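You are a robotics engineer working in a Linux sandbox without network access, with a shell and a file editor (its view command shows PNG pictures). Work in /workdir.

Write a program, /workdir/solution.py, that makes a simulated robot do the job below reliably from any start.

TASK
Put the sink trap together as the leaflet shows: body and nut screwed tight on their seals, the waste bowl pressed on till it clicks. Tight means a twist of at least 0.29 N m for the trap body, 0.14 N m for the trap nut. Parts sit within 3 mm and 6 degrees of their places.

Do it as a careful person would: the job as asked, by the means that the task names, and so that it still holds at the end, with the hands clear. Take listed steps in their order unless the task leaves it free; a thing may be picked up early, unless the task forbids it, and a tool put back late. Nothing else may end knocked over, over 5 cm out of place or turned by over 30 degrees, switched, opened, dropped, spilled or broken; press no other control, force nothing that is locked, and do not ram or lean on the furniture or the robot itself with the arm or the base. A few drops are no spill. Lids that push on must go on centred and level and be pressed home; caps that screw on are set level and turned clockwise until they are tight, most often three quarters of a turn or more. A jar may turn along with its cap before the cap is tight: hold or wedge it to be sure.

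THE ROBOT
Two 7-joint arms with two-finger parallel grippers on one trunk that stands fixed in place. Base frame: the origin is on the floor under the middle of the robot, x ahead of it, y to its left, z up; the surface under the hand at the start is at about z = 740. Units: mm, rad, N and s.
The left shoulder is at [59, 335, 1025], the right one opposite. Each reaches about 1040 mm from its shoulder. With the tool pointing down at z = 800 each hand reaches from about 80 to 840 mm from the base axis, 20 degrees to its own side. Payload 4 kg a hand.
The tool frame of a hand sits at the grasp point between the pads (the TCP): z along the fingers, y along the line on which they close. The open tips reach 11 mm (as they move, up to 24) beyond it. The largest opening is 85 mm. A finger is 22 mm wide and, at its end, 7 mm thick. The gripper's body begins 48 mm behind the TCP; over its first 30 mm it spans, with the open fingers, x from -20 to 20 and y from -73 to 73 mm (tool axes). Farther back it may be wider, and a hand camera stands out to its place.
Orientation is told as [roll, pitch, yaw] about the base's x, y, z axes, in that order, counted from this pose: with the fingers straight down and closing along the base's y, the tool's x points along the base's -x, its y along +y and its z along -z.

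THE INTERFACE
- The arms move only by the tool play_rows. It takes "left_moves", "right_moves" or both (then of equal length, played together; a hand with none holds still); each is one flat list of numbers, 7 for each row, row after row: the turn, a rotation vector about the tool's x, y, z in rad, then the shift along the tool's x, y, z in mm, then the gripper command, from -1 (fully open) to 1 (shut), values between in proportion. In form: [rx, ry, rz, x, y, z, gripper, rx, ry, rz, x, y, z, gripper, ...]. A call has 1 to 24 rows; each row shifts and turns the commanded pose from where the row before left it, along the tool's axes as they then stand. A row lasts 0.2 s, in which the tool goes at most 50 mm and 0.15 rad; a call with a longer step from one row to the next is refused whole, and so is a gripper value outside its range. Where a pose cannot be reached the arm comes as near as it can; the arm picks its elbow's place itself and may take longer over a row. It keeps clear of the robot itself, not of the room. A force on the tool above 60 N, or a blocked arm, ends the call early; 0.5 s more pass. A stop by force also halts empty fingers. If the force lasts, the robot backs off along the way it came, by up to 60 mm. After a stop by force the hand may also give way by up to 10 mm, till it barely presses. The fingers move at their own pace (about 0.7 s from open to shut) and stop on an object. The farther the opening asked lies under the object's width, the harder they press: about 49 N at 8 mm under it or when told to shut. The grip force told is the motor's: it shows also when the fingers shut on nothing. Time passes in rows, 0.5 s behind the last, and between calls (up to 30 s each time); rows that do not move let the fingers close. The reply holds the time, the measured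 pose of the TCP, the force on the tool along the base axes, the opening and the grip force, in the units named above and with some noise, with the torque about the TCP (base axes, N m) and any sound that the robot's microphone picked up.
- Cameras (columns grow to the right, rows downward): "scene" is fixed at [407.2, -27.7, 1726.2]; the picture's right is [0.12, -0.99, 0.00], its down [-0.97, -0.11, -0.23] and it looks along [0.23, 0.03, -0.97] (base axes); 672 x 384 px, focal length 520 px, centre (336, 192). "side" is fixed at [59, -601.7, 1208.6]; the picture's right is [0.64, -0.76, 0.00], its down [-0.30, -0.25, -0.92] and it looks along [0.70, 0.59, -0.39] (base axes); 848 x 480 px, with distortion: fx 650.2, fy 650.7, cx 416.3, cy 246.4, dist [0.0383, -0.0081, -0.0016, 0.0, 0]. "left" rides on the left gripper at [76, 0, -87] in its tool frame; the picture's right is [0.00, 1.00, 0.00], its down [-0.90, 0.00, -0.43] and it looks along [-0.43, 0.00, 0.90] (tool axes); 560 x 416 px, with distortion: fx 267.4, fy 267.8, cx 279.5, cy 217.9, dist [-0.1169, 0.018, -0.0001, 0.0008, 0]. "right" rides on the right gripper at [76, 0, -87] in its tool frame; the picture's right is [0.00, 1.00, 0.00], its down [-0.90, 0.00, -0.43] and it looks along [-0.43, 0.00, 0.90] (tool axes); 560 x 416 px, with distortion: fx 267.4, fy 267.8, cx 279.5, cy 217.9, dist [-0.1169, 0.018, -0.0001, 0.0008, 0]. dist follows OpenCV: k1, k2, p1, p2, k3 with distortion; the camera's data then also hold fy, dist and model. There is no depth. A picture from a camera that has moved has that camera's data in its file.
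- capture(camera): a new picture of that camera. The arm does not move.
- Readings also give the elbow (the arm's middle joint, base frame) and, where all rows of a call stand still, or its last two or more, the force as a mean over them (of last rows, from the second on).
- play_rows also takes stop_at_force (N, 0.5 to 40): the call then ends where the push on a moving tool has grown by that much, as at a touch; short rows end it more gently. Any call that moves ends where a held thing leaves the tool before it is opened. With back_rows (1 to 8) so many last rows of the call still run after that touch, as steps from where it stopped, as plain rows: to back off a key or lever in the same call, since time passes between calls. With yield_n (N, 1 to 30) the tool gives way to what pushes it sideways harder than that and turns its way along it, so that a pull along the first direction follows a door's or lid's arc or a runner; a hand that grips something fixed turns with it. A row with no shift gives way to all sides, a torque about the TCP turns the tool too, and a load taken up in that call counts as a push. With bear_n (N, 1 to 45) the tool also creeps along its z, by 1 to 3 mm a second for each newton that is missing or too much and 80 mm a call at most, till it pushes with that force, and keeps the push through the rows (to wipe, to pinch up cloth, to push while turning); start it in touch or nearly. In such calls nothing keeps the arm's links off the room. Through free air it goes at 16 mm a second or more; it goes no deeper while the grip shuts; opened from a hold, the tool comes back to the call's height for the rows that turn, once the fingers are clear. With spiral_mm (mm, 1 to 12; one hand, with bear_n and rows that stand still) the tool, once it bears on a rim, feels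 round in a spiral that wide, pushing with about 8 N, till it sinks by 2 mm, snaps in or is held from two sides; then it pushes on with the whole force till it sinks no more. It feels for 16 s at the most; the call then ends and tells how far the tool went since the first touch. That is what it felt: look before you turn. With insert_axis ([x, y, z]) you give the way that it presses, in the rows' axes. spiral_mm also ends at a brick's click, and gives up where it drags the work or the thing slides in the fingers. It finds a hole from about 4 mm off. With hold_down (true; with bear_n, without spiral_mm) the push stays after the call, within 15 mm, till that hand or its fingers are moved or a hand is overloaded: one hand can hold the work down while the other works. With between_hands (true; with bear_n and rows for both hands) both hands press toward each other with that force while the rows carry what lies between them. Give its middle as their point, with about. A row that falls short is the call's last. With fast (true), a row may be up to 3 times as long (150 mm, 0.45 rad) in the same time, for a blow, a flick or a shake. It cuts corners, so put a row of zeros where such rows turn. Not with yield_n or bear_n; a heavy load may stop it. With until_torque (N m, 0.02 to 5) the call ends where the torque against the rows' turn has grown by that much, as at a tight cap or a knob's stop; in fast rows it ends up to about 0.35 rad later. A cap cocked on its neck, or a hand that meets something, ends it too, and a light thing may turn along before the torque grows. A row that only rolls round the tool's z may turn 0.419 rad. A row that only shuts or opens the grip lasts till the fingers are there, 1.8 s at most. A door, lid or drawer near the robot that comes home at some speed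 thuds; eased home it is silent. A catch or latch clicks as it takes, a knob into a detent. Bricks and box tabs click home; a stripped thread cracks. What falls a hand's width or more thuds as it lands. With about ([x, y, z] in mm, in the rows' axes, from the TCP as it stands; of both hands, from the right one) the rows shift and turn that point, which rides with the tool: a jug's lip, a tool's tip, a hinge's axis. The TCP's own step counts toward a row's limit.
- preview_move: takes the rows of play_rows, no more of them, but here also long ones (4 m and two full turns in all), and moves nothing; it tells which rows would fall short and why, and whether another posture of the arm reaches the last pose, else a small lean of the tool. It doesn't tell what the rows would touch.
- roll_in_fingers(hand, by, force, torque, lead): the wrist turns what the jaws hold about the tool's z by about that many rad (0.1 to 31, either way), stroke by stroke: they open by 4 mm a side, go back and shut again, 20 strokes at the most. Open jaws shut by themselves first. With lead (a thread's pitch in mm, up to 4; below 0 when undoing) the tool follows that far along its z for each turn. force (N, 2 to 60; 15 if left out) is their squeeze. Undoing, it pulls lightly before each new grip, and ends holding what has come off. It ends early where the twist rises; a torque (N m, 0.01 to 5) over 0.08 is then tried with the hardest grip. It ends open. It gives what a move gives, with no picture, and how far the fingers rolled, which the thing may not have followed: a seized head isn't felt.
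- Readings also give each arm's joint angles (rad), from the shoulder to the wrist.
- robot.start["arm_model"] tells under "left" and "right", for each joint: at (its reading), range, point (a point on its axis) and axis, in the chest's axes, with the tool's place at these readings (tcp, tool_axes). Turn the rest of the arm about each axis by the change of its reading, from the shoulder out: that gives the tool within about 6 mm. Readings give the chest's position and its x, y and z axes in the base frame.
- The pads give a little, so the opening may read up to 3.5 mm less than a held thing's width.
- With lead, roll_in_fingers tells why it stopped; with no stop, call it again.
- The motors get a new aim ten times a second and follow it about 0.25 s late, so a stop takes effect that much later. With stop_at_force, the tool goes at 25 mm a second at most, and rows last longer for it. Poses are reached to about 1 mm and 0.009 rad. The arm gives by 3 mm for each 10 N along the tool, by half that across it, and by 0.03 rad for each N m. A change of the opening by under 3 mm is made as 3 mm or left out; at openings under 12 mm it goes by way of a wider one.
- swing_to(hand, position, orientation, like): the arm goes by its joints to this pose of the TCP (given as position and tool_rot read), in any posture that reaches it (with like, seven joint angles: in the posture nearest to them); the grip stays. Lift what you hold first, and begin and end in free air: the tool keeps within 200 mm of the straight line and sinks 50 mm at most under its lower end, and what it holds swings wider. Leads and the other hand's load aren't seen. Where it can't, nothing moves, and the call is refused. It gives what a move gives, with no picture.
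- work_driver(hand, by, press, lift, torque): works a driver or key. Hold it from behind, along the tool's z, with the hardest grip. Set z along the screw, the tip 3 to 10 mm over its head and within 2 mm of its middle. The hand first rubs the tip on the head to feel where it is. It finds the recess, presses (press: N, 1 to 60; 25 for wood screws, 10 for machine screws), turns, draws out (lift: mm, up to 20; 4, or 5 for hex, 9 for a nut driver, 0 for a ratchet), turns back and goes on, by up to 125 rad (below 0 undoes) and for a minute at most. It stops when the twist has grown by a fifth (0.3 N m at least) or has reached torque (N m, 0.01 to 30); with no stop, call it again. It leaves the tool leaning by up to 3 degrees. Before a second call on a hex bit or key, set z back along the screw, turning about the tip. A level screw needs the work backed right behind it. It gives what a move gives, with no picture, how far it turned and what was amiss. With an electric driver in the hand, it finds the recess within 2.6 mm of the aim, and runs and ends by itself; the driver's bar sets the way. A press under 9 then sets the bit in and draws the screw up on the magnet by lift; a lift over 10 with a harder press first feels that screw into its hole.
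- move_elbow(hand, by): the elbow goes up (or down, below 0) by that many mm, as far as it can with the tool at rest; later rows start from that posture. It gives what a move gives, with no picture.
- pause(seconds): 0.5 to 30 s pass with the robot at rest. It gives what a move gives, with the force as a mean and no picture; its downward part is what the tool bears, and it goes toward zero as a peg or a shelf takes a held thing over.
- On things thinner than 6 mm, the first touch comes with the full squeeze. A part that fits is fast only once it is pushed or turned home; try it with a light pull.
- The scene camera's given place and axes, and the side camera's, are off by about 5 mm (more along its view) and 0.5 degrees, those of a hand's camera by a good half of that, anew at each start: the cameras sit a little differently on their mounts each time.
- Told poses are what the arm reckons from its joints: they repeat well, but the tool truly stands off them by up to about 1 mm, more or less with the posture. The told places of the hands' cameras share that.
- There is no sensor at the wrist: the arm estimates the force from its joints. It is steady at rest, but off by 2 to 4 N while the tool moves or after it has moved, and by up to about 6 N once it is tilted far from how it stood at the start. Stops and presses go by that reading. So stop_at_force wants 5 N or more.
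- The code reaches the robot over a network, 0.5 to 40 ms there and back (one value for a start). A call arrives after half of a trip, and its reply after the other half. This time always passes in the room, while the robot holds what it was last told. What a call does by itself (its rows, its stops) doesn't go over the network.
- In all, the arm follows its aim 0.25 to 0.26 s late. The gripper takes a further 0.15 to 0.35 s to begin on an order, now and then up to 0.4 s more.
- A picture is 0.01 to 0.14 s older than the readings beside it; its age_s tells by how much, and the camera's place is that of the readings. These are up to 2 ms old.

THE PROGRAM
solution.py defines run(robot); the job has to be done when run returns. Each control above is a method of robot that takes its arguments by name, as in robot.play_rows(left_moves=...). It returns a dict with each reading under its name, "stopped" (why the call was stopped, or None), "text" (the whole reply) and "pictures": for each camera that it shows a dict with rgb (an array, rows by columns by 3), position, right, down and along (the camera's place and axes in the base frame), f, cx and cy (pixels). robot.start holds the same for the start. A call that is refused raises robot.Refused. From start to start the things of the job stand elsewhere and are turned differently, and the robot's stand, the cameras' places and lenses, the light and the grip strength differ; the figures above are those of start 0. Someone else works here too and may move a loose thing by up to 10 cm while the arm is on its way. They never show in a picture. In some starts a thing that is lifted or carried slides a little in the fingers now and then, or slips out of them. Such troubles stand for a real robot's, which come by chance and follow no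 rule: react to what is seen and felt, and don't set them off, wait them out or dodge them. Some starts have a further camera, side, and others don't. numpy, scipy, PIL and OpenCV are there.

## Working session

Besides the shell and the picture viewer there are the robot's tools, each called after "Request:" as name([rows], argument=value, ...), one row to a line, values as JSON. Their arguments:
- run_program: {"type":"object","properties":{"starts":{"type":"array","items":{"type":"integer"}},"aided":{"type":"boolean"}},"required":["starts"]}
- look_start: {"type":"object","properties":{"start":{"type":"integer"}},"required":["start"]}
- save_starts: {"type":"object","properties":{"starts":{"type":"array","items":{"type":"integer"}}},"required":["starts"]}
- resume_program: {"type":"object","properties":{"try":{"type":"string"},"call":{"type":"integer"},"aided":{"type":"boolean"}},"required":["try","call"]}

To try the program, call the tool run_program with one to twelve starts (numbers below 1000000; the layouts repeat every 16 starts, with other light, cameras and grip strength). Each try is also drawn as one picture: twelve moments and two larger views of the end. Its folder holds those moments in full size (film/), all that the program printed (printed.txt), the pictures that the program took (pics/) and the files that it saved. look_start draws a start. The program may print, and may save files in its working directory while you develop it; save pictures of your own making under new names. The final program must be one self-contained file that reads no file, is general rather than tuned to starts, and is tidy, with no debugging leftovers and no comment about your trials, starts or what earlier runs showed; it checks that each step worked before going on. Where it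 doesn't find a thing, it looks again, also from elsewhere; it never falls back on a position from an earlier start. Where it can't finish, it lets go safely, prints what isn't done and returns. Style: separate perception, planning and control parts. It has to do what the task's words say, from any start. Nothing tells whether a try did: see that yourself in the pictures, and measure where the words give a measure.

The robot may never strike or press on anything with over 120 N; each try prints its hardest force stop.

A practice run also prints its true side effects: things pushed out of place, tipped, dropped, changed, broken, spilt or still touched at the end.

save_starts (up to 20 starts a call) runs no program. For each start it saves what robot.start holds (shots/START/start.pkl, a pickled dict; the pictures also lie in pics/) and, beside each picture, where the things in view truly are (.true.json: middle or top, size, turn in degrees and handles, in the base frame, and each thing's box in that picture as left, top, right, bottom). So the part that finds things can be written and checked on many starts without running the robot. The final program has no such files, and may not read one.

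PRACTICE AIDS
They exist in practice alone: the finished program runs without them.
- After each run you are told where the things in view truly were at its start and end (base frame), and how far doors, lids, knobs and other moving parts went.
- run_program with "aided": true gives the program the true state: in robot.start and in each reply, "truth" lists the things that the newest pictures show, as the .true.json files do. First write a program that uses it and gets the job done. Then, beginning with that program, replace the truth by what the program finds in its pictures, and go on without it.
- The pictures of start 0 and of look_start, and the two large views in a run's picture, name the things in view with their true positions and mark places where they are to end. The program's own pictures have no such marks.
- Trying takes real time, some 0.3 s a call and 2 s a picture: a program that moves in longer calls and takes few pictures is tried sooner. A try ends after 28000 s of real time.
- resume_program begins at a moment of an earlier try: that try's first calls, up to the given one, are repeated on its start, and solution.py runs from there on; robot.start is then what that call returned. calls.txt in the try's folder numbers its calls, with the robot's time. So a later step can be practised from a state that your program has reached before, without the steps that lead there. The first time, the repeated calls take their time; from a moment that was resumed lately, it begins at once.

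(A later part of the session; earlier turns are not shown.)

```bash
cd /workdir; ls; wc -l src/*; cat src/00_head.py src/10_geometry.py src/20_models.py
```

```text
dev
pics
runs
shots
solution.py
src
start0
view
   14 src/00_head.py
  104 src/10_geometry.py
  234 src/20_models.py
  217 src/30_vision.py
  181 src/35_find.py
  182 src/40_control.py
  102 src/50_plan.py
  566 src/60_job.py
 1600 total
"""Assemble the sink trap with two arms.

Sections: geometry, models of the parts and hands, perception, control, planning, the job.
Units are mm, rad, N and N m; poses are in the robot's base frame unless named otherwise.
"""
import copy
import re
from collections import namedtuple
from functools import lru_cache

import cv2
import numpy as np
from scipy.spatial.transform import Rotation


# ======================================================================================
# Geometry
# ======================================================================================

UP = np.array([0.0, 0.0, 1.0])
FINGERS_DOWN = np.diag([-1.0, 1.0, -1.0])


def unit(v):
    v = np.asarray(v, float)
    return v / np.maximum(np.linalg.norm(v, axis=-1, keepdims=True), 1e-9)


def wrap(angle, period=2 * np.pi):
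    """The angle's equivalent that is nearest to zero."""
    return (angle + period / 2) % period - period / 2


def level(heading):
    """The level unit vector with this heading."""
    return np.array([np.cos(heading), np.sin(heading), 0.0])


def heading_of(v):
    return float(np.arctan2(v[1], v[0]))


def turn(rotvec):
    return cv2.Rodrigues(np.asarray(rotvec, float))[0]


def rotvec_of(R):
    return Rotation.from_matrix(R).as_rotvec()


def turn_between(a, b):
    """The smallest turn that takes direction a to direction b."""
    axis = np.cross(a, b)
    if np.linalg.norm(axis) < 1e-9:
        axis = 1e-9 * np.cross(a, [0.6, 0.8, 0.0])
    return turn(unit(axis * 1e9) * np.arctan2(np.linalg.norm(axis), np.dot(a, b)))


class Pose:
    """A place p and an orientation R, whose columns are the frame's axes."""

    def __init__(self, p=(0, 0, 0), R=None):
        self.p = np.array(p, float)
        self.R = np.eye(3) if R is None else np.array(R, float)

    def __matmul__(self, other):
        return Pose(self.p + self.R @ other.p, self.R @ other.R)

    def inverse(self):
        return Pose(-self.R.T @ self.p, self.R.T)

    def to_world(self, points):
        return np.asarray(points, float) @ self.R.T + self.p

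    def to_local(self, points):
        return (np.asarray(points, float) - self.p) @ self.R

    def shifted(self, by):
        return Pose(self.p + by, self.R)

    def raised(self, by):
        return self.shifted(by * UP)

    def at_height(self, z):
        return self.raised(z - self.p[2])

    def advanced(self, by):
        return self.shifted(by * self.axis)

    def turned(self, rotvec, about=None):
        """Turned by a rotation vector in the outer frame's axes, about a point."""
        about = self.p if about is None else about
        R = turn(rotvec)
        return Pose(about + R @ (self.p - about), R @ self.R)

    @property
    def axis(self):
        return self.R[:, 2]

    @property
    def tilt(self):
        return float(np.arccos(np.clip(self.R[2, 2], -1, 1)))


def upright(x, y, z, yaw=0.0):
    return Pose([x, y, z], turn(yaw * UP))


def pointing_down(p, yaw=0.0):
    return Pose(p, turn(yaw * UP) @ FINGERS_DOWN)


def pointing_sideways(p, heading, dip):
    """A tool pose along a heading, dipped below level, with the hand's camera on top."""
    z = np.cos(dip) * level(heading) - np.sin(dip) * UP
    x = np.sin(dip) * level(heading) + np.cos(dip) * UP
    return Pose(p, np.column_stack([x, np.cross(z, x), z]))


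# ======================================================================================
# Models of the parts and the hands
# ======================================================================================

TABLE = 740.0
TRAY_FLOOR = TABLE + 4.0
TRAY_RAILS = TABLE + 12.0

Contour = namedtuple("Contour", "points tangents outward weights labels")


class Lathe:
    """A solid of revolution about z, given by its anticlockwise (radius, height) outline."""

    SPACING = 3.0
    CELL = 0.25

    def __init__(self, outline, bands=(), creases=True):
        self.outline = np.array(outline, float)
        self.radius, self.height = self.outline.max(axis=0)
        self.bands, self.creases = bands, creases
        sides = unit(np.roll(self.outline, -1, axis=0) - self.outline)
        self.normals = np.column_stack([sides[:, 1], -sides[:, 0]])
        size = np.ceil(self.outline.max(axis=0) / self.CELL).astype(int) + 3
        self.section = np.zeros(size[::-1], np.uint8)
        corners = np.round(self.outline / self.CELL + [0, 1]).astype(np.int32)
        cv2.fillPoly(self.section, [corners], 1)
        self.section = cv2.erode(self.section, np.ones((5, 5), np.uint8))

    def contains(self, points):
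        rows, cols = self.section.shape
        col = np.hypot(points[..., 0], points[..., 1]) / self.CELL + 0.5
        row = points[..., 2] / self.CELL + 1.5
        return self.section[np.clip(row, 0, rows - 1).astype(int), np.minimum(col, cols - 1).astype(int)] > 0

    def _circle(self, r, z):
        angles = np.linspace(0, 2 * np.pi, max(12, int(2 * np.pi * r / self.SPACING)), endpoint=False)
        radial = np.column_stack([np.cos(angles), np.sin(angles), 0 * angles])
        return r * radial + z * UP, radial

    def contour(self, eye):
        """Rims and wall outlines that face the eye, as a list of contours."""
        found = []
        for i, (r, z) in enumerate(self.outline):
            before, after = self.normals[i - 1], self.normals[i]
            bend = before[0] * after[1] - before[1] * after[0]
            if r > 0 and bend > 0.05:
                points, radial = self._circle(r, z)
                fronts = sum(np.sum((n[0] * radial + n[1] * UP) * (eye - points), axis=1) > 0
                             for n in (before, after))
                weights = np.choose(fronts, [0.0, 1.0, 0.4 * (self.creases and bend > 0.8)])
                corner = before + after
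                found.append(Contour(points, np.cross(UP, radial), corner[0] * radial + corner[1] * UP,
                                     weights, np.full(len(points), 2 * i)))
            found += self._wall(i, eye)
        for r, z in self.bands:
            points, radial = self._circle(r, z)
            facing = np.sum(radial * unit(eye - points), axis=1) > 0.1
            found.append(Contour(points, np.cross(UP, radial), radial, 0.7 * facing, np.full(len(points), 99)))
        return found

    def _wall(self, i, eye):
        """The two lines along which the eye grazes side i of the outline."""
        a, b, n = self.outline[i], self.outline[(i + 1) % len(self.outline)], self.normals[i]
        if n[0] < 0.3 or a[0] == 0:
            return []
        cosine = (n[0] * a[0] + n[1] * (a[1] - eye[2])) / (n[0] * max(np.hypot(*eye[:2]), 1e-6))
        count = int(np.linalg.norm(b - a) / self.SPACING)
        if abs(cosine) > 0.95 or count == 0:
            return []
        rz = a + np.outer((np.arange(count) + 0.5) / count, b - a)
        lines = []
        for side in (-1, 1):
            radial = level(heading_of(eye) + side * np.arccos(cosine))
            along = unit((b - a)[0] * radial + (b - a)[1] * UP)
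            lines.append(Contour(np.outer(rz[:, 0], radial) + np.outer(rz[:, 1], UP), np.tile(along, (count, 1)),
                                 np.tile(n[0] * radial + n[1] * UP, (count, 1)), np.ones(count),
                                 np.full(count, 2 * i + 1)))
        return lines

    def skin(self, spacing):
        """Points spread over the surface."""
        points = []
        for a, b in zip(self.outline, np.roll(self.outline, -1, axis=0)):
            count = max(1, int(np.linalg.norm(b - a) / spacing))
            for share in (np.arange(count) + 0.5) / count:
                r, z = a + share * (b - a)
                if r > 0:
                    points.append(self._circle(r, z)[0][::int(spacing / self.SPACING)])
        return np.concatenate(points)


class Part:
    """A part of the trap. Its frame has the origin in the middle of its foot and z up its axis."""

    def __init__(self, name, tone, main, extras=()):
        self.name, self.tone = name, tone
        self.pieces = [(main, Pose()), *extras]
        self.has_spout = any(pose.tilt > 1 for _, pose in self.pieces)
        self.radius = main.radius
        self.height = max(pose.p[2] + lathe.height for lathe, pose in self.pieces if pose.tilt < 1)
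        self.skin = np.concatenate([pose.to_world(lathe.skin(6.0)) for lathe, pose in self.pieces])
        self.middle = self.height / 2 * UP
        self.reach = np.linalg.norm(self.skin - self.middle, axis=1).max() + 3

    def contains(self, points):
        return np.any([lathe.contains(pose.to_local(points)) for lathe, pose in self.pieces], axis=0)

    def contour(self, eye):
        """The edges that face an eye, both in the part's frame."""
        found = [Contour(pose.to_world(c.points), c.tangents @ pose.R.T, c.outward @ pose.R.T, c.weights, c.labels + 100 * k)
                 for k, (lathe, pose) in enumerate(self.pieces) for c in lathe.contour(pose.to_local(eye))]
        whole = Contour(*map(np.concatenate, zip(*found)))
        return select(whole, whole.weights > 0)


def select(record, keep):
    return type(record)(*(field[keep] for field in record))


CUP = Part("trap cup", "white", Lathe(
    [(0, 0), (28.6, 0), (29.4, 3), (29.4, 31), (28.9, 36.2), (24.4, 36.2), (24.1, 53.7), (20.8, 54), (20.8, 3),
     (0, 3)]))
CUP_SEAL = Part("cup seal", "red", Lathe([(25.3, 0.4), (28.9, 0.3), (29, 4.7), (25.1, 4.4)], creases=False))
BODY = Part("trap body", "white", Lathe(
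    [(25, 0), (29.1, 0), (29.3, 15), (26, 15), (26.2, 56.2), (20, 56.2), (19.6, 73.6), (16.6, 73.5), (16.5, 15),
     (25, 15)]),
    extras=[(Lathe([(13, 0), (16, 0), (16, 34), (13, 34)]), Pose([22, 0, 38], turn([0, np.pi / 2, 0])))])
PIPE = Part("dip pipe", "grey", Lathe([(13, 0), (16, 0), (16, 99.6), (12.9, 99.8)], bands=[(16, 85), (16, 91)]))
PIPE_SEAL = Part("pipe seal", "blue", Lathe([(16.4, 0.5), (19.7, 0.3), (19.8, 5.6), (16.3, 5.4)], creases=False))
NUT = Part("trap nut", "white", Lathe([(21, 0), (25.1, 0), (25.1, 21.1), (16.4, 21.8), (16.6, 19.1), (21, 19.1)]))
BOWL = Part("waste bowl", "black", Lathe(
    [(16.4, 0), (19.4, 0), (19.5, 20), (26, 24.7), (26, 37.2), (28.7, 37.2), (28.8, 41.8), (23, 41.5), (23, 26),
     (13, 19), (13, 16), (16.4, 16)]))
STRAINER = Part("waste strainer", "steel", Lathe(
    [(0, 0), (21, 0), (22, 14.8), (29.4, 14.8), (29.4, 16.3), (21.2, 17), (20, 3), (0, 3)]))
STOPPER = Part("waste stopper", "steel", Lathe(
    [(0, 0), (18.8, 0), (18.4, 9.8), (6.5, 12), (6.8, 29.8), (5.3, 31.8), (0, 31.8)]))
PARTS = [CUP, CUP_SEAL, BODY, PIPE, PIPE_SEAL, NUT, BOWL, STRAINER, STOPPER]
SEALS = (CUP_SEAL, PIPE_SEAL)

# Height of each part's foot above the table in the finished trap.
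SEAT = {CUP: 0.0, CUP_SEAL: 36.2, BODY: 41.0, PIPE: 71.0, PIPE_SEAL: 115.0, NUT: 103.2, BOWL: 155.0,
        STRAINER: 183.0, STOPPER: 186.0}


@lru_cache(maxsize=None)
def assembly(parts):
    """The first parts of the trap, put together, as one part."""
    pieces = [(lathe, pose.raised(SEAT[part])) for part in parts for lathe, pose in part.pieces]
    return Part("trap", "any", pieces[0][0], pieces[1:])


class Placed(namedtuple("Placed", "part pose")):
    """A part at a pose."""

    @property
    def middle(self):
        return self.pose.to_world(self.part.middle)

    @property
    def skin(self):
        return self.pose.to_world(self.part.skin)

    def hides(self, points, eye):
        """Which of the points the part hides from the eye."""
        points, eye = self.pose.to_local(points), self.pose.to_local(eye)
        rays = unit(eye - points)
        nearest = np.sum((self.part.middle - points) * rays, axis=1)
        miss = np.linalg.norm(points + nearest[:, None] * rays - self.part.middle, axis=1)
        near = (miss < self.part.reach) & (nearest > -self.part.reach)
        steps = np.maximum(nearest[near, None] + np.arange(-self.part.reach, self.part.reach, 1.5), 0.0)
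        hidden = np.zeros(len(points), bool)
        hidden[near] = self.part.contains(points[near, None] + steps[..., None] * rays[near, None]).any(axis=1)
        return hidden

    def clearance(self, points):
        """The distance from the cylinders round the part's pieces to the nearest of the points."""
        nearest = 1e9
        for lathe, pose in self.part.pieces:
            local = (self.pose @ pose).to_local(points)
            across = np.maximum(np.hypot(local[:, 0], local[:, 1]) - lathe.radius, 0)
            along = np.maximum(np.abs(local[:, 2] - lathe.height / 2) - lathe.height / 2, 0)
            nearest = np.hypot(across, along).min(initial=nearest)
        return float(nearest)

    def seen_from(self, frame):
        return Placed(self.part, frame.inverse() @ self.pose)

    def carried_by(self, frame):
        return Placed(self.part, frame @ self.pose)


def fingertip_reach(gap):
    """How far the fingertips stand beyond the grasp point at this opening."""
    return np.sqrt(57.5 ** 2 - (37 - (85 - gap) / 2) ** 2) - 33.0


class Gripper(namedtuple("Gripper", "pose gap")):
    """A hand at a pose, as boxes in its tool frame."""

    def boxes(self, with_camera=True):
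        inner, tip = self.gap / 2, fingertip_reach(self.gap)
        finger = [((-11, inner, tip - 38), (11, inner + 7.5, tip)),
                  ((-14, inner, tip - 62), (14, inner + 16, tip - 22)),
                  ((-18, inner, tip - 66), (18, inner + 32, tip - 38)),
                  ((-18, min(inner, 22) - 8, -92), (18, 75, min(tip - 52, -38)))]
        boxes = finger + [((x0, -y1, z0), (x1, -y0, z1)) for (x0, y0, z0), (x1, y1, z1) in finger]
        boxes += [((-22, -40, -105), (22, 40, -52)), ((-58, -40, -330), (40, 40, -82))]
        if with_camera:
            boxes += [((35, -20, -125), (100, 20, -75))]
        return np.array(boxes, float)

    @property
    def skin(self):
        shares = np.array(np.meshgrid(*[np.linspace(0, 1, 4)] * 3)).reshape(3, -1).T
        return self.pose.to_world(np.concatenate([low + shares * (high - low) for low, high in self.boxes()]))

    def hides(self, points, eye, margin=1.0):
        points, eye = self.pose.to_local(points), self.pose.to_local(eye)
        boxes = self.boxes(with_camera=np.linalg.norm(eye - [76, 0, -87]) > 20)
        rays = (eye - points)[:, None] + 1e-9
        a = (boxes[:, 0] - margin - points[:, None]) / rays
        b = (boxes[:, 1] + margin - points[:, None]) / rays
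        enter, leave = np.minimum(a, b).max(axis=2), np.maximum(a, b).min(axis=2)
        return ((enter < leave) & (leave > 0) & (enter < 1)).any(axis=1)

    def clearance(self, points):
        """The distance from the hand to the nearest of the points."""
        points, boxes = self.pose.to_local(points)[:, None], self.boxes()
        outside = np.maximum(np.maximum(boxes[:, 0] - points, points - boxes[:, 1]), 0)
        return float(np.sqrt(np.sum(outside ** 2, axis=2).min(initial=1e9)))
```

```bash
cd /workdir; cat src/30_vision.py src/35_find.py
```

```text
# ======================================================================================
# Perception: fitting the models to pictures
# ======================================================================================

WOOD = np.array([0.66, 0.52, 0.355])

Edges = namedtuple("Edges", "local normals weights labels")


def ramp(value, zero, one):
    return np.clip((value - zero) / (one - zero), 0, 1)


class View:
    """A picture, its camera (whose place may be off by about slack), and the hands in it."""

    def __init__(self, picture, hands=(), slack=2.0):
        self.camera = Pose(picture["position"], np.column_stack([picture[k] for k in ("right", "down", "along")]))
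        self.focal = np.array([picture["f"], picture.get("fy", picture["f"])], float)
        self.centre = np.array([picture["cx"], picture["cy"]], float)
        self.distortion = picture.get("dist", [0.0] * 5)
        self.hands, self.slack = list(hands), slack
        self.rgb = cv2.GaussianBlur(np.asarray(picture["rgb"], np.float32), (0, 0), 0.7)
        self.fields = {}

    def remounted(self, error):
        """The same view with the camera shifted and turned in its own axes."""
        view = copy.copy(self)
        view.camera = self.camera @ Pose(error[:3], turn(error[3:]))
        return view

    def project(self, points):
        local = self.camera.to_local(points)
        depth = np.maximum(local[..., 2], 1e-3)
        x, y = np.clip(local[..., 0] / depth, -2, 2), np.clip(local[..., 1] / depth, -2, 2)
        k1, k2, p1, p2, k3 = self.distortion
        r2 = x * x + y * y
        radial = 1 + r2 * (k1 + r2 * (k2 + r2 * k3))
        bent = np.stack([x * radial + 2 * p1 * x * y + p2 * (r2 + 2 * x * x),
                         y * radial + p1 * (r2 + 2 * y * y) + 2 * p2 * x * y], axis=-1)
        return self.centre + self.focal * bent

    def shows(self, points, others=()):
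        """Which points lie in the picture and are hidden by neither a hand nor the other things."""
        uv = self.project(points)
        seen = np.all((uv > 4) & (uv < np.array(self.rgb.shape[1::-1]) - 5), axis=1)
        for thing in [*self.hands, *others]:
            if seen.any():
                seen[seen] = ~thing.hides(points[seen], self.camera.p)
        return seen

    def edges(self, placed, others=()):
        """The visible edge points of a placed part, with their outward normals in the picture."""
        contour = placed.part.contour(placed.pose.to_local(self.camera.p))
        contour = select(contour, self.shows(placed.pose.to_world(contour.points), [placed, *others]))
        uv, along, out = (self.project(placed.pose.to_world(contour.points + step))
                          for step in (0, contour.tangents, contour.outward))
        along, out = along - uv, out - uv
        normals = unit(along[:, ::-1] * [1, -1])
        normals *= np.where(np.sum(normals * out, axis=1) < 0, -1, 1)[:, None]
        lengths = np.linalg.norm(along, axis=1)
        return Edges(contour.points, normals, contour.weights * lengths / lengths.max(initial=1e-9), contour.labels)

    def channels(self, tone):
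        """The picture in which parts of this tone have their clearest edges."""
        if tone not in ("red", "blue"):
            return self.rgb
        if tone not in self.fields:
            r, g, b = cv2.split(self.rgb)
            excess = r - 2 * g + b if tone == "red" else b - r
            self.fields[tone] = np.maximum(excess, 0)[..., None]
        return self.fields[tone]

    def likeness(self, tone):
        """How well each pixel matches a tone, with the table's wood as the reference for the light."""
        if "balanced" not in self.fields:
            pixels = self.rgb[::4, ::4].reshape(-1, 3)
            r, g, b = pixels.T
            wood = (r > 1.08 * g) & (r < 1.8 * g) & (g > 1.12 * b)
            light = np.median(pixels[wood], axis=0) / WOOD if wood.mean() > 0.05 else 2 * pixels.mean(axis=0)
            self.fields["balanced"] = self.rgb / light.astype(np.float32)
        if ("likeness", tone) not in self.fields:
            r, g, b = cv2.split(self.fields["balanced"] + 0.02)
            red, blue, bright = np.log(r / g), np.log(b / g), (r + g + b) / 3
            neutral = ramp(blue - red, -0.5, -0.35) * ramp(blue - red, 0.6, 0.4)
            self.fields["likeness", tone] = {
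                "red": ramp(red + 0.5 * blue, 0.25, 0.5),
                "blue": ramp(blue - red, 0.3, 0.6),
                "black": ramp(bright, 0.3, 0.2),
                "white": neutral * ramp(bright, 0.33, 0.55),
                "grey": neutral * ramp(bright, 0.12, 0.25) * ramp(bright, 1.0, 0.7),
                "steel": neutral * ramp(bright, 0.12, 0.25),
                "any": ramp(blue - red, -0.55, -0.4)}[tone].astype(np.float32)
        return self.fields["likeness", tone]

    def contrast_floor(self):
        """The slope per pixel that counts as a half-certain edge, by the local brightness."""
        if "floor" not in self.fields:
            self.fields["floor"] = 1.5 + 0.03 * cv2.blur(self.rgb.mean(axis=2), (5, 5))
        return self.fields["floor"]

    def orientation_field(self, tone, blur):
        """Edge certainty times the doubled edge direction, smoothed by this many pixels."""
        key = (tone if tone in ("red", "blue") else None, blur)
        if key not in self.fields:
            image = self.channels(tone)
            gx, gy = (cv2.Sobel(image, cv2.CV_32F, *d, scale=0.125).reshape(image.shape) for d in ((1, 0), (0, 1)))
            field = np.dstack([np.mean(gx * gx - gy * gy, axis=2), np.mean(2 * gx * gy, axis=2)])
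            power = np.linalg.norm(field, axis=2) + (1.5 * self.contrast_floor()) ** 2
            self.fields[key] = cv2.GaussianBlur(field / power[..., None], (0, 0), blur)
        return self.fields[key]

    def find_edges(self, tone, uv, normals, reach):
        """For each point, the offset along its normal to the best edge, and that edge's certainty."""
        steps = np.arange(-reach - 1.0, reach + 1.01, 0.5)
        tangents = normals[:, ::-1] * [1, -1]
        line = uv[:, None] + steps[:, None] * normals[:, None]
        profile = sum(sample(self.channels(tone), line + side * tangents[:, None]) for side in (-1, 0, 1)) / 3
        slope = profile[:, :-2] - profile[:, 2:]
        if tone in ("red", "blue"):
            slope = np.maximum(slope, 0)
        strength = np.sqrt(np.mean(slope ** 2, axis=2))
        left, mid, right = strength[:, :-2], strength[:, 1:-1], strength[:, 2:]
        offsets = steps[2:-2] + 0.25 * np.clip((right - left) / np.maximum(2 * mid - left - right, 1e-6), -1, 1)
        certainty = mid ** 2 / (mid ** 2 + sample(self.contrast_floor(), uv[:, None])[..., 0] ** 2)
        certainty *= (mid >= left) & (mid > right)
        best = np.argmax(certainty * mid ** 0.3 * np.exp(-0.5 * (offsets / reach) ** 2), axis=1)
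        rows = np.arange(len(uv))
        return offsets[rows, best], certainty[rows, best]


def sample(image, uv):
    """Bilinear samples of an image at a two-dimensional array of pixel places."""
    values = cv2.remap(image, np.ascontiguousarray(uv, np.float32), None, cv2.INTER_LINEAR)
    return values.reshape(*uv.shape[:2], -1)


def refine(scene, sigma, reaches):
    """Adjust parameters until the models' edges lie on the pictures' edges.

    scene(x) lists (view, placed part, other things) for the parameters x, which are held to zero
    with the spreads in sigma. Each round looks for edges within the next of the reaches, in pixels.
    """
    sigma = np.array(sigma, float)
    x = np.zeros(len(sigma))
    for reach in reaches:
        items = scene(x)
        edges = [view.edges(placed, others) for view, placed, others in items]

        def across(items):
            return np.concatenate([np.sum(view.project(placed.pose.to_world(e.local)) * e.normals, axis=1)
                                   for (view, placed, _), e in zip(items, edges)])

        hits = [view.find_edges(placed.part.tone, view.project(placed.pose.to_world(e.local)), e.normals, reach)
                for (view, placed, _), e in zip(items, edges) if len(e.local)]
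        if not hits:
            break
        offsets, certainty = map(np.concatenate, zip(*hits))
        trust = certainty * np.concatenate([e.weights for e in edges])
        here = across(items)
        jacobian = np.column_stack([(across(scene(x + step)) - here) / step.sum() for step in np.diag(sigma * 1e-3)])
        step = np.zeros(len(x))
        for _ in range(6):
            weights = trust / (1 + ((offsets - jacobian @ step) / (0.3 * reach)) ** 2) ** 2
            information = jacobian.T @ (weights[:, None] * jacobian) + np.diag(sigma ** -2.0)
            step = np.linalg.solve(information, jacobian.T @ (weights * offsets) - x / sigma ** 2)
        x += step
    return x


def support(views, placed, others=()):
    """The share of a part's visible edges that the pictures confirm."""
    confirmed = total = 0.0
    for view in views:
        edges = view.edges(placed, others)
        if len(edges.local):
            uv = view.project(placed.pose.to_world(edges.local))
            offsets, certainty = view.find_edges(placed.part.tone, uv, edges.normals, 2)
            confirmed += np.sum(edges.weights * certainty * np.exp(-(offsets / 1.2) ** 2))
            total += np.sum(edges.weights)
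    return confirmed / (total + 6.0)


def tone_match(views, placed, others=()):
    """How well the visible surface of a placed part matches the part's tone."""
    skin, values = placed.skin, [0.0]
    for view in views:
        points = skin[view.shows(skin, [placed, *others])]
        if len(points):
            values.extend(sample(view.likeness(placed.part.tone), view.project(points)[None]).ravel())
    return float(np.mean(values))


def scan(views, placed, shifts, others=(), blur=1.2, stride=1):
    """How well the pictures' edges run along the part's, for each of many shifts of the part."""
    score, total = np.zeros(len(shifts)), 10.0 / stride
    for view in views:
        edges = select(view.edges(placed, others), slice(None, None, stride))
        if len(edges.local):
            uv = view.project(placed.pose.to_world(edges.local) + shifts[:, None])
            nx, ny = edges.normals.T
            wanted = np.column_stack([nx * nx - ny * ny, 2 * nx * ny]) * edges.weights[:, None]
            score += np.einsum("spk,pk->s", sample(view.orientation_field(placed.part.tone, blur), uv), wanted)
            total += edges.weights.sum()
    return score / total


def grid(*spans, step):
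    """Shifts on a grid, each span being a vector that reaches from the middle to one end."""
    shifts = np.zeros((1, 3))
    for span in np.array(spans, float):
        count = int(round(np.linalg.norm(span) / step))
        line = np.outer(np.arange(-count, count + 1) / max(count, 1), span)
        shifts = (shifts[:, None] + line).reshape(-1, 3)
    return shifts


# ======================================================================================
# Perception: finding and measuring parts
# ======================================================================================

Sighting = namedtuple("Sighting", "placed score")
NO_SHIFT = np.zeros((1, 3))


def spun(placed, angle):
    return Placed(placed.part, placed.pose.turned(angle * placed.pose.axis))


def nudged(placed, x, frame):
    """The part shifted by x[:3] and tipped by x[3:5] in a frame, and spun by x[5] about its axis."""
    pose = spun(placed, x[5]).pose.turned(frame.R @ [x[3], x[4], 0.0], frame.p)
    return Placed(placed.part, pose.shifted(frame.R @ x[:3]))


def spin_freedom(part):
    return 0.2 if part.has_spout else 1e-4


def rate(views, placed, others):
    """A sighting of a placed part, scored by its edges and its tone."""
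    edges = support(views, placed, others)
    return Sighting(placed, edges * ramp(tone_match(views, placed, others), 0.15, 0.55))


def fit(views, things, sigma, others=(), reaches=(4, 3, 2, 2)):
    """Sightings of the parts that things(x) places, with x and the cameras' places fitted."""
    count = len(sigma)

    def cameras(x):
        return [view.remounted([*shift, 0, 0, 0]) for view, shift in zip(views, x[count:].reshape(-1, 3))]

    def with_others(x):
        placed = things(x[:count])
        return [(one, [*others, *(rest for rest in placed if rest is not one)]) for one in placed]

    sigma = [*sigma, *np.repeat([view.slack for view in views], 3)]
    x = refine(lambda x: [(view, *thing) for view in cameras(x) for thing in with_others(x)], sigma, reaches)
    return [rate(cameras(x), *thing) for thing in with_others(x)]


def best_of(views, guesses, shifts, others=(), penalty=0.0):
    """The best fitting of several guesses at each of many shifts; later guesses pay a penalty each."""
    best, best_score = None, -np.inf
    for rank, guess in enumerate(guesses):
        scores = scan(views, guess, shifts, others) - penalty * rank
        if scores.max() > best_score:
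            best, best_score = Placed(guess.part, guess.pose.shifted(shifts[np.argmax(scores)])), scores.max()
    return best


def with_spout_found(views, placed, others=()):
    if not placed.part.has_spout:
        return placed
    spout = Placed(Part("spout", "any", *spout_pieces(placed.part)), placed.pose)
    angles = np.linspace(-np.pi, np.pi, 60, endpoint=False)
    scores = [scan(views, spun(spout, angle), NO_SHIFT, others)[0] for angle in angles]
    return spun(placed, angles[np.argmax(scores)])


def spout_pieces(part):
    """The piece that carries the spout and the spout, which is all that shows how the part is turned."""
    index = next(i for i, (_, pose) in enumerate(part.pieces) if pose.tilt > 1)
    return part.pieces[0][0], part.pieces[max(index - 1, 1):index + 1]


def measure(views, guess, others=(), lift=3.0):
    """Fit a resting part: free on its support and within about lift of its height."""
    frame = Pose(guess.pose.p)
    sigma = [4, 4, lift, 1e-4, 1e-4, spin_freedom(guess.part)]
    return fit(views, lambda x: [nudged(guess, x, frame)], sigma, others)[0]


def find_near(views, guess, others=(), reach=15.0, lift=3.0):
    """A sighting of a resting part within reach of a guess."""
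    rough = best_of(views, [guess], grid([reach, 0, 0], [0, reach, 0], step=1.5), others)
    return measure(views, with_spout_found(views, rough, others), others, lift)


def overlaps(part, middles, others):
    """Which of these middles would put the part inside one of the other placed parts."""
    inside = np.zeros(len(middles), bool)
    for other in others:
        inside |= np.linalg.norm((middles - other.middle)[:, :2], axis=1) < 0.8 * other.part.radius + 0.5 * part.radius
    return inside


def search(views, model, bounds, others=(), keep=5, cell=20.0):
    """Sightings, best first, of a part that rests like the model within bounds (x0, x1, y0, y1)."""
    shifts = grid([cell, 0, 0], [0, cell, 0], step=2.0)
    probes = model.skin[::max(1, len(model.skin) // 40)] - model.pose.p * [1, 1, 0]
    peaks = []
    for x in np.arange(bounds[0] + cell, bounds[1] + cell, 2 * cell):
        for y in np.arange(bounds[2] + cell, bounds[3] + cell, 2 * cell):
            placed = Placed(model.part, Pose([x, y, model.pose.p[2]], model.pose.R))
            seeing = [view for view in views if view.shows(probes + [x, y, 0]).mean() > 0.6]
            seeing = sorted(seeing, key=lambda view: np.linalg.norm(view.camera.p - placed.middle))[:2]
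            if not seeing:
                continue
            tones = np.mean([sample(view.likeness(model.part.tone),
                                    view.project(probes + [x, y, 0] + shifts[:, None])).mean(axis=(1, 2))
                             for view in seeing], axis=0)
            likely = (tones > 0.3) & ~overlaps(model.part, placed.middle + shifts, others)
            if likely.any():
                scores = scan(seeing, placed, shifts[likely], blur=1.5, stride=2) * ramp(tones[likely], 0.1, 0.6)
                best = np.argmax(scores)
                peaks.append((scores[best], Placed(model.part, placed.pose.shifted(shifts[likely][best])), seeing))
    sightings = []
    for _, placed, seeing in sorted(peaks, key=lambda peak: -peak[0]):
        if len(sightings) < keep and all(np.linalg.norm(placed.middle - s.placed.middle) > 12 for s in sightings):
            sightings.append(measure(seeing, with_spout_found(seeing, placed, others), others))
    return sorted(sightings, key=lambda s: -s.score)


def rough_in_hand(views, held, tool, others=()):
    """Where a held part roughly is, given that it may have slid or swung between the pads."""
    pads = tool.advanced(10.0)
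    guesses = [nudged(held, [0, 0, 0, 0, swing, 0], pads) for swing in (0, 0.08, -0.08, 0.18, -0.18, 0.3, -0.3)]
    shifts = grid(6 * tool.R[:, 0], 8 * tool.axis, step=1.0) + 5 * tool.axis
    return best_of(views, guesses, shifts, others, penalty=0.008)


def in_hand_freedom(part):
    return [2.0, 0.6, 2.0, 0.03 if part in SEALS else 0.008, 0.04, spin_freedom(part)]


def find_in_hand(views, held, tool, others=()):
    rough, pads = rough_in_hand(views, held, tool, others), tool.advanced(10.0)
    return fit(views, lambda x: [nudged(rough, x, pads)], in_hand_freedom(held.part), others)[0]


def find_trap_and_load(views, trap, held, tool):
    """Sightings of the trap and of the part held over it, from one fit so that they agree."""
    held, pads = rough_in_hand(views, held, tool, [trap]), tool.advanced(10.0)
    trap = best_of(views, [trap], grid([8, 0, 0], [0, 8, 0], step=1.0), [held])
    sigma = [3, 3, 0.4, 1e-4, 1e-4, spin_freedom(trap.part)] + in_hand_freedom(held.part)
    return fit(views, lambda x: [nudged(trap, x[:6], Pose(trap.pose.p)), nudged(held, x[6:], pads)], sigma)


def find_trap_and_rider(views, trap, part, highest):
    """Sightings of the trap and of a part that sits on it, up to highest above its seat."""
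    trap = best_of(views, [trap], grid([8, 0, 0], [0, 8, 0], step=1.0))
    seated = Placed(part, trap.pose.raised(SEAT[part]))
    guesses = [seated]
    if part in SEALS:
        guesses += [Placed(part, seated.pose.turned(tilt * level(heading), seated.middle))
                    for tilt in (0.1, 0.2, 0.32) for heading in np.arange(8) * np.pi / 4]
    rider = best_of(views, guesses, np.outer(np.arange(-1.0, highest), UP), [trap], penalty=0.001)
    rider = with_spout_found(views, rider, [trap])
    play, lean = (1.5, 0.08) if part in SEALS else (0.5, 0.02)
    sigma = [3, 3, 0.4, 1e-4, 1e-4, spin_freedom(trap.part), play, play, 3, lean, lean, spin_freedom(part)]

    def things(x):
        return [nudged(trap, x[:6], Pose(trap.pose.p)), nudged(rider, x[6:] + [*x[:3], 0, 0, 0], Pose(rider.middle))]

    return fit(views, things, sigma)


def rail_heading(view, seal):
    """The heading of the rails under a seal, from the edges that show through it."""
    points = seal.pose.p + grid([20, 0, 0], [0, 20, 0], step=1.0)
    points = points[np.linalg.norm(points - seal.pose.p, axis=1) < seal.part.radius - 7]
    grey = view.rgb.mean(axis=2)
    gx, gy = (sample(grey, view.project(points + step)[None]).ravel()
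              - sample(grey, view.project(points - step)[None]).ravel() for step in 0.7 * np.eye(3)[:2])
    return 0.5 * np.arctan2(np.sum(2 * gx * gy), np.sum(gx * gx - gy * gy)) + np.pi / 2


def calibrate(views, cup):
    """How a hand's camera sits on its mount, from its views of the standing cup from several sides."""
    def scene(x):
        return [(view.remounted(x[:6]), Placed(CUP, cup.pose.shifted([x[6], x[7], 0] + shift)), ())
                for view, shift in zip(views, x[8:].reshape(-1, 3))]

    x = refine(scene, [2.0] * 3 + [0.004] * 3 + [3.0] * 2 + [0.2] * 3 * len(views), (12, 9, 6, 4, 3, 2, 2))
    return x[:6], min(support([view], placed) for view, placed, _ in scene(x))
```

```bash
cd /workdir; cat src/40_control.py src/50_plan.py
```

```text
# ======================================================================================
# Control
# ======================================================================================

OPEN = 85.0
SHUT = 0.0
MAX_ROWS = 24
ROW_TURN = 0.14


class Trouble(Exception):
    """A step went otherwise than planned; it has to be taken up again from what is then seen."""


class Rig:
    """The robot's interface, with its latest readings and the sounds that it has heard."""

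    def __init__(self, robot):
        self.robot, self.readings, self.sounds = robot, robot.start, []
        self.left, self.right = Arm(self, "left"), Arm(self, "right")
        self.arms = (self.left, self.right)

    def call(self, control, **arguments):
        try:
            reply = getattr(self.robot, control)(**arguments)
        except self.robot.Refused as refusal:
            raise Trouble(f"{control} was refused: {refusal}") from None
        if "left_position" in reply:
            self.readings = reply
        self.sounds += re.findall(r"heard: (.*)", reply.get("text", ""))
        return reply

    def other(self, arm):
        return self.right if arm is self.left else self.left


class Arm:
    """One arm, its gripper and its camera."""

    def __init__(self, rig, side):
        self.rig, self.side = rig, side
        self.sign = 1.0 if side == "left" else -1.0
        self.aim = self.pose
        self.opening = self.gap if self.reading("grip_force") < 5 else SHUT
        self.mounting = None
        self.load = None

    def reading(self, name):
        return np.array(self.rig.readings[f"{self.side}_{name}"], float)

    @property
    def pose(self):
        R = Rotation.from_euler("xyz", self.reading("tool_rot")).as_matrix()
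        return Pose(self.reading("position"), R @ FINGERS_DOWN)

    @property
    def gap(self):
        return float(self.reading("finger_gap"))

    @property
    def gripper(self):
        return Gripper(self.pose, min(self.gap, OPEN))

    @property
    def held(self):
        return self.load.carried_by(self.pose)

    @property
    def points_down(self):
        return self.pose.axis[2] < -0.6

    def yaw_of(self, pose):
        """A downward pose's yaw, counted within the range that this wrist can roll through."""
        middle = 2.35 * self.sign
        return middle + wrap(heading_of(pose.R[:, 1]) - np.pi / 2 - middle)

    def look(self, slack=0.1):
        picture = self.rig.call("capture", camera=self.side)["pictures"][self.side]
        hands = [arm.gripper for arm in self.rig.arms]
        if self.mounting is None:
            return View(picture, hands)
        return View(picture, hands, slack).remounted(self.mounting)

    def play(self, steps, **options):
        """Play steps, each a pose in the frame of the one before. Returns why it stopped, if it did."""
        command = 1 - 2 * self.opening / OPEN
        rows = [round(float(v), 6) for step in steps for v in (*rotvec_of(step.R), *step.p, command)]
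        reply = self.rig.call("play_rows", **{f"{self.side}_moves": rows}, **options)
        for step in steps:
            self.aim = self.aim @ step
        self._trim_aim(fully=bool(reply["stopped"]) or "bear_n" in options)
        if "left the tool" in (reply["stopped"] or "") and self.load:
            part, self.load = self.load.part, None
            raise Trouble(f"the {part.name} slipped out of the fingers")
        if "out of reach" in reply["text"]:
            self.aim = self.pose
            raise Trouble(f"the {self.side} hand does not reach where it should")
        return reply["stopped"]

    def _trim_aim(self, fully):
        """Draw the reckoned aim toward the measured pose, which takes out steady errors."""
        error = self.aim.inverse() @ self.pose
        share = 1.0 if fully else 0.4 if np.linalg.norm(error.p) < 2 else 0.9
        self.aim = self.aim @ Pose(share * error.p, turn(share * rotvec_of(error.R)))

    def line(self, start, goal, speed, eased=True):
        """Steps along a straight line, at up to speed mm a row."""
        downward = max(start.axis[2], goal.axis[2]) < -0.6
        yaw = self.yaw_of(goal) - self.yaw_of(start) if downward else 0.0
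        rest = rotvec_of(start.R.T @ turn(-yaw * UP) @ goal.R)
        length = np.linalg.norm(goal.p - start.p)
        count = max(length / speed, (abs(yaw) + np.linalg.norm(rest)) / ROW_TURN)
        count = max(1, int(np.ceil(max(np.pi / 2 * count, np.sqrt(length / speed) * 3) if eased else count)))
        shares = np.linspace(0, 1, count + 1)
        if eased:
            shares = (1 - np.cos(np.pi * shares)) / 2
        poses = [Pose(start.p + s * (goal.p - start.p), turn(s * yaw * UP) @ start.R @ turn(s * rest)) for s in shares]
        return [a.inverse() @ b for a, b in zip(poses, poses[1:])]

    def move(self, *goals, speed=45.0):
        """Go through free air by way of these poses."""
        steps = [step for a, b in zip((self.aim, *goals), goals) for step in self.line(a, b, speed)]
        for batch in np.array_split(np.arange(len(steps)), np.ceil(len(steps) / MAX_ROWS)):
            stopped = self.play([steps[i] for i in batch])
            if stopped:
                raise Trouble(f"the {self.side} arm was stopped: {stopped}")

    def settle(self, goal, tolerance=0.4, speed=20.0):
        """Go to a pose and correct what is left across the tool's axis."""
        for attempt in range(7):
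            self.move(goal.advanced(-0.9 * (attempt % 2)), speed=speed)
            if np.linalg.norm(goal.to_local(self.pose.p)[:2]) < tolerance:
                break

    def feel(self, goal, force=7.0, speed=5.0):
        """Go slowly toward a pose. Returns whether something was touched on the way."""
        speed = max(speed, np.linalg.norm(goal.p - self.aim.p) / (MAX_ROWS - 0.1))
        return bool(self.play(self.line(self.aim, goal, speed, eased=False), stop_at_force=force))

    def bear(self, force, rows=8, roll=0.0, **options):
        """Push along the tool with this force, rolling clockwise meanwhile. Returns the push reached."""
        self.play([Pose(R=turn(roll / rows * UP))] * rows, bear_n=force, **options)
        return float(-self.reading("wrist_force") @ self.pose.axis)

    def back_off(self, distance):
        """Draw straight back along the tool, which also ends a push."""
        self.move(self.aim.advanced(-distance), speed=20.0)
        self.aim = self.pose

    def roll(self, angle, per_row=0.35, **options):
        """Roll clockwise about the tool's axis."""
        count = max(1, int(np.ceil(abs(angle) / per_row)))
        return self.play([Pose(R=turn(angle / count * UP))] * count, **options)

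    def roll_to(self, yaw, per_row=0.35):
        if abs(self.yaw_of(self.aim) - yaw) > 0.02:
            self.roll(self.yaw_of(self.aim) - yaw, per_row)

    def grip(self, opening):
        """Drive the jaws to an opening and return the opening reached."""
        self.opening = float(np.clip(opening, SHUT, OPEN))
        self.play([Pose()])
        return self.gap

    def let_go(self, opening):
        self.load = None
        self.grip(opening)

    def twist(self):
        """The torque on the hand about the upright, at rest."""
        return float(self.reading("wrist_torque")[2])

    def swing(self, goal, posture):
        """Go by the joints to a pose, in the posture nearest to the given one."""
        orientation = Rotation.from_matrix(goal.R @ FINGERS_DOWN).as_euler("xyz")
        self.rig.call("swing_to", hand=self.side, position=goal.p.tolist(), orientation=orientation.tolist(),
                      like=list(posture))
        self.aim = self.pose
        if np.linalg.norm(self.aim.p - goal.p) > 15:
            raise Trouble(f"the {self.side} arm did not get to its place")


# ======================================================================================
# Planning: grasps and routes
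# ======================================================================================

WORK_SPOT = np.array([420.0, 0.0, TABLE])
HOVER_HEIGHT = TABLE + 150.0
CARRY_HEIGHT = TRAY_RAILS + 10.0

# width: across the jaws; squeeze: the opening asked; tips: the fingertips' height over the part's foot.
Grip = namedtuple("Grip", "width squeeze tips")
GRIPS = {CUP: Grip(58.3, SHUT, 20.0), CUP_SEAL: Grip(57.7, 57.3, -6.0), BODY: Grip(40.0, SHUT, 58.5),
         PIPE: Grip(32.0, SHUT, 68.0), PIPE_SEAL: Grip(39.0, 38.6, -6.2), NUT: Grip(50.0, SHUT, 6.0),
         BOWL: Grip(57.6, SHUT, 25.0), STRAINER: Grip(58.9, SHUT, 9.0), STOPPER: Grip(14.0, SHUT, 16.0)}


def approach_gap(part):
    return GRIPS[part].width + (10.0 if part in SEALS else 18.0)


def clearance(bodies, obstacles):
    """The least distance from hands and parts to a list of other hands and parts."""
    centre = np.mean([body.pose.p for body in bodies], axis=0)
    points = np.concatenate([np.zeros((0, 3))] + [thing.skin for thing in obstacles])
    points = points[np.linalg.norm((points - centre)[:, :2], axis=1) < 150]
    return min(body.clearance(points) for body in bodies)


def grasp_pose(placed, yaw):
    """The tool pose that takes a standing part, with the fingertips clear of what it stands on."""
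    grip, foot = GRIPS[placed.part], placed.pose.p[2]
    floor = TABLE if foot < TABLE + 2.5 else TRAY_FLOOR
    tips = max(foot + grip.tips, floor + 0.9)
    return pointing_down(placed.pose.at_height(tips + fingertip_reach(grip.width)).p, yaw)


def plan_grasp(placed, yaws, obstacles):
    """The grasp with the least yaw among those that leave room round the hand."""
    def merit(yaw):
        grasp = grasp_pose(placed, yaw)
        room = min(clearance([Gripper(grasp.raised(z), approach_gap(placed.part))], obstacles) for z in (0, 30))
        return min(room, 12.0) - 1.5 * abs(yaw)

    return grasp_pose(placed, max(yaws, key=merit))


def plan_route(arm, goal, lowest, obstacles, margin=10.0):
    """Poses that lead to a goal, no higher than the things on the way make necessary.

    The way is a staircase over the straight line, starting at the height lowest; it ends with
    a step down where the goal lies lower.
    """
    start = arm.aim
    yaws = arm.yaw_of(start), arm.yaw_of(goal)
    count = 2 + int(np.linalg.norm((goal.p - start.p)[:2]) / 15)

    def room(pose):
        return clearance([Gripper(pose, arm.gap)] + ([arm.load.carried_by(pose)] if arm.load else []), obstacles)

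    def on_line(share, z):
        blend = rotvec_of(turn((yaws[0] - yaws[1]) * UP) @ goal.R @ start.R.T)
        R = turn(share * (yaws[1] - yaws[0]) * UP) @ turn(share * blend) @ start.R
        return Pose(start.p + share * (goal.p - start.p), R).at_height(z)

    height = max(lowest, start.p[2])
    margin = min(margin, room(goal) - 1, room(on_line(0, height)) - 1)
    shares, corners = np.linspace(0, 1, count), [on_line(0, height)]
    for before, share in zip(shares, shares[1:]):
        if room(on_line(share, height)) >= margin:
            continue
        if goal.p[2] > height and np.linalg.norm((on_line(share, 0).p - goal.p)[:2]) < 130:
            needed = goal.p[2]
        else:
            needed = height
        rest = shares[(shares >= share) & (shares <= share + 6 / count)]
        while min(room(on_line(s, needed)) for s in rest) < margin and needed < TABLE + 330:
            needed += 15.0
        corners += [on_line(before, height), on_line(before, needed)]
        height = needed
    corners += [on_line(1, height), goal]
    previous = [start, *corners]
    return [b for a, b in zip(previous, corners) if np.linalg.norm(a.p - b.p) > 1.0] or [goal]


def tool_for(load, foot, tool):
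    """The tool pose, near a given one, that brings a held part's foot to a point with the part upright."""
    R = turn_between(tool.R @ load.pose.axis, UP) @ tool.R
    return Pose(foot - R @ load.pose.p, R)


def watch_pose(arm, trap):
    """Where a hand stands to see the trap from its own side."""
    return pointing_sideways(trap.pose.p + [0, 115 * arm.sign, 90], -arm.sign * np.pi / 2, 0.15)


def cup_vice_pose(arm, trap):
    return pointing_sideways(trap.pose.p + 24.5 * UP, -arm.sign * np.pi / 2, np.radians(27)).advanced(-5)


def barrel_vice_pose(arm, trap):
    return pointing_sideways(trap.pose.p + 77 * UP, -arm.sign * np.pi / 2, 0.05).advanced(-8)
```

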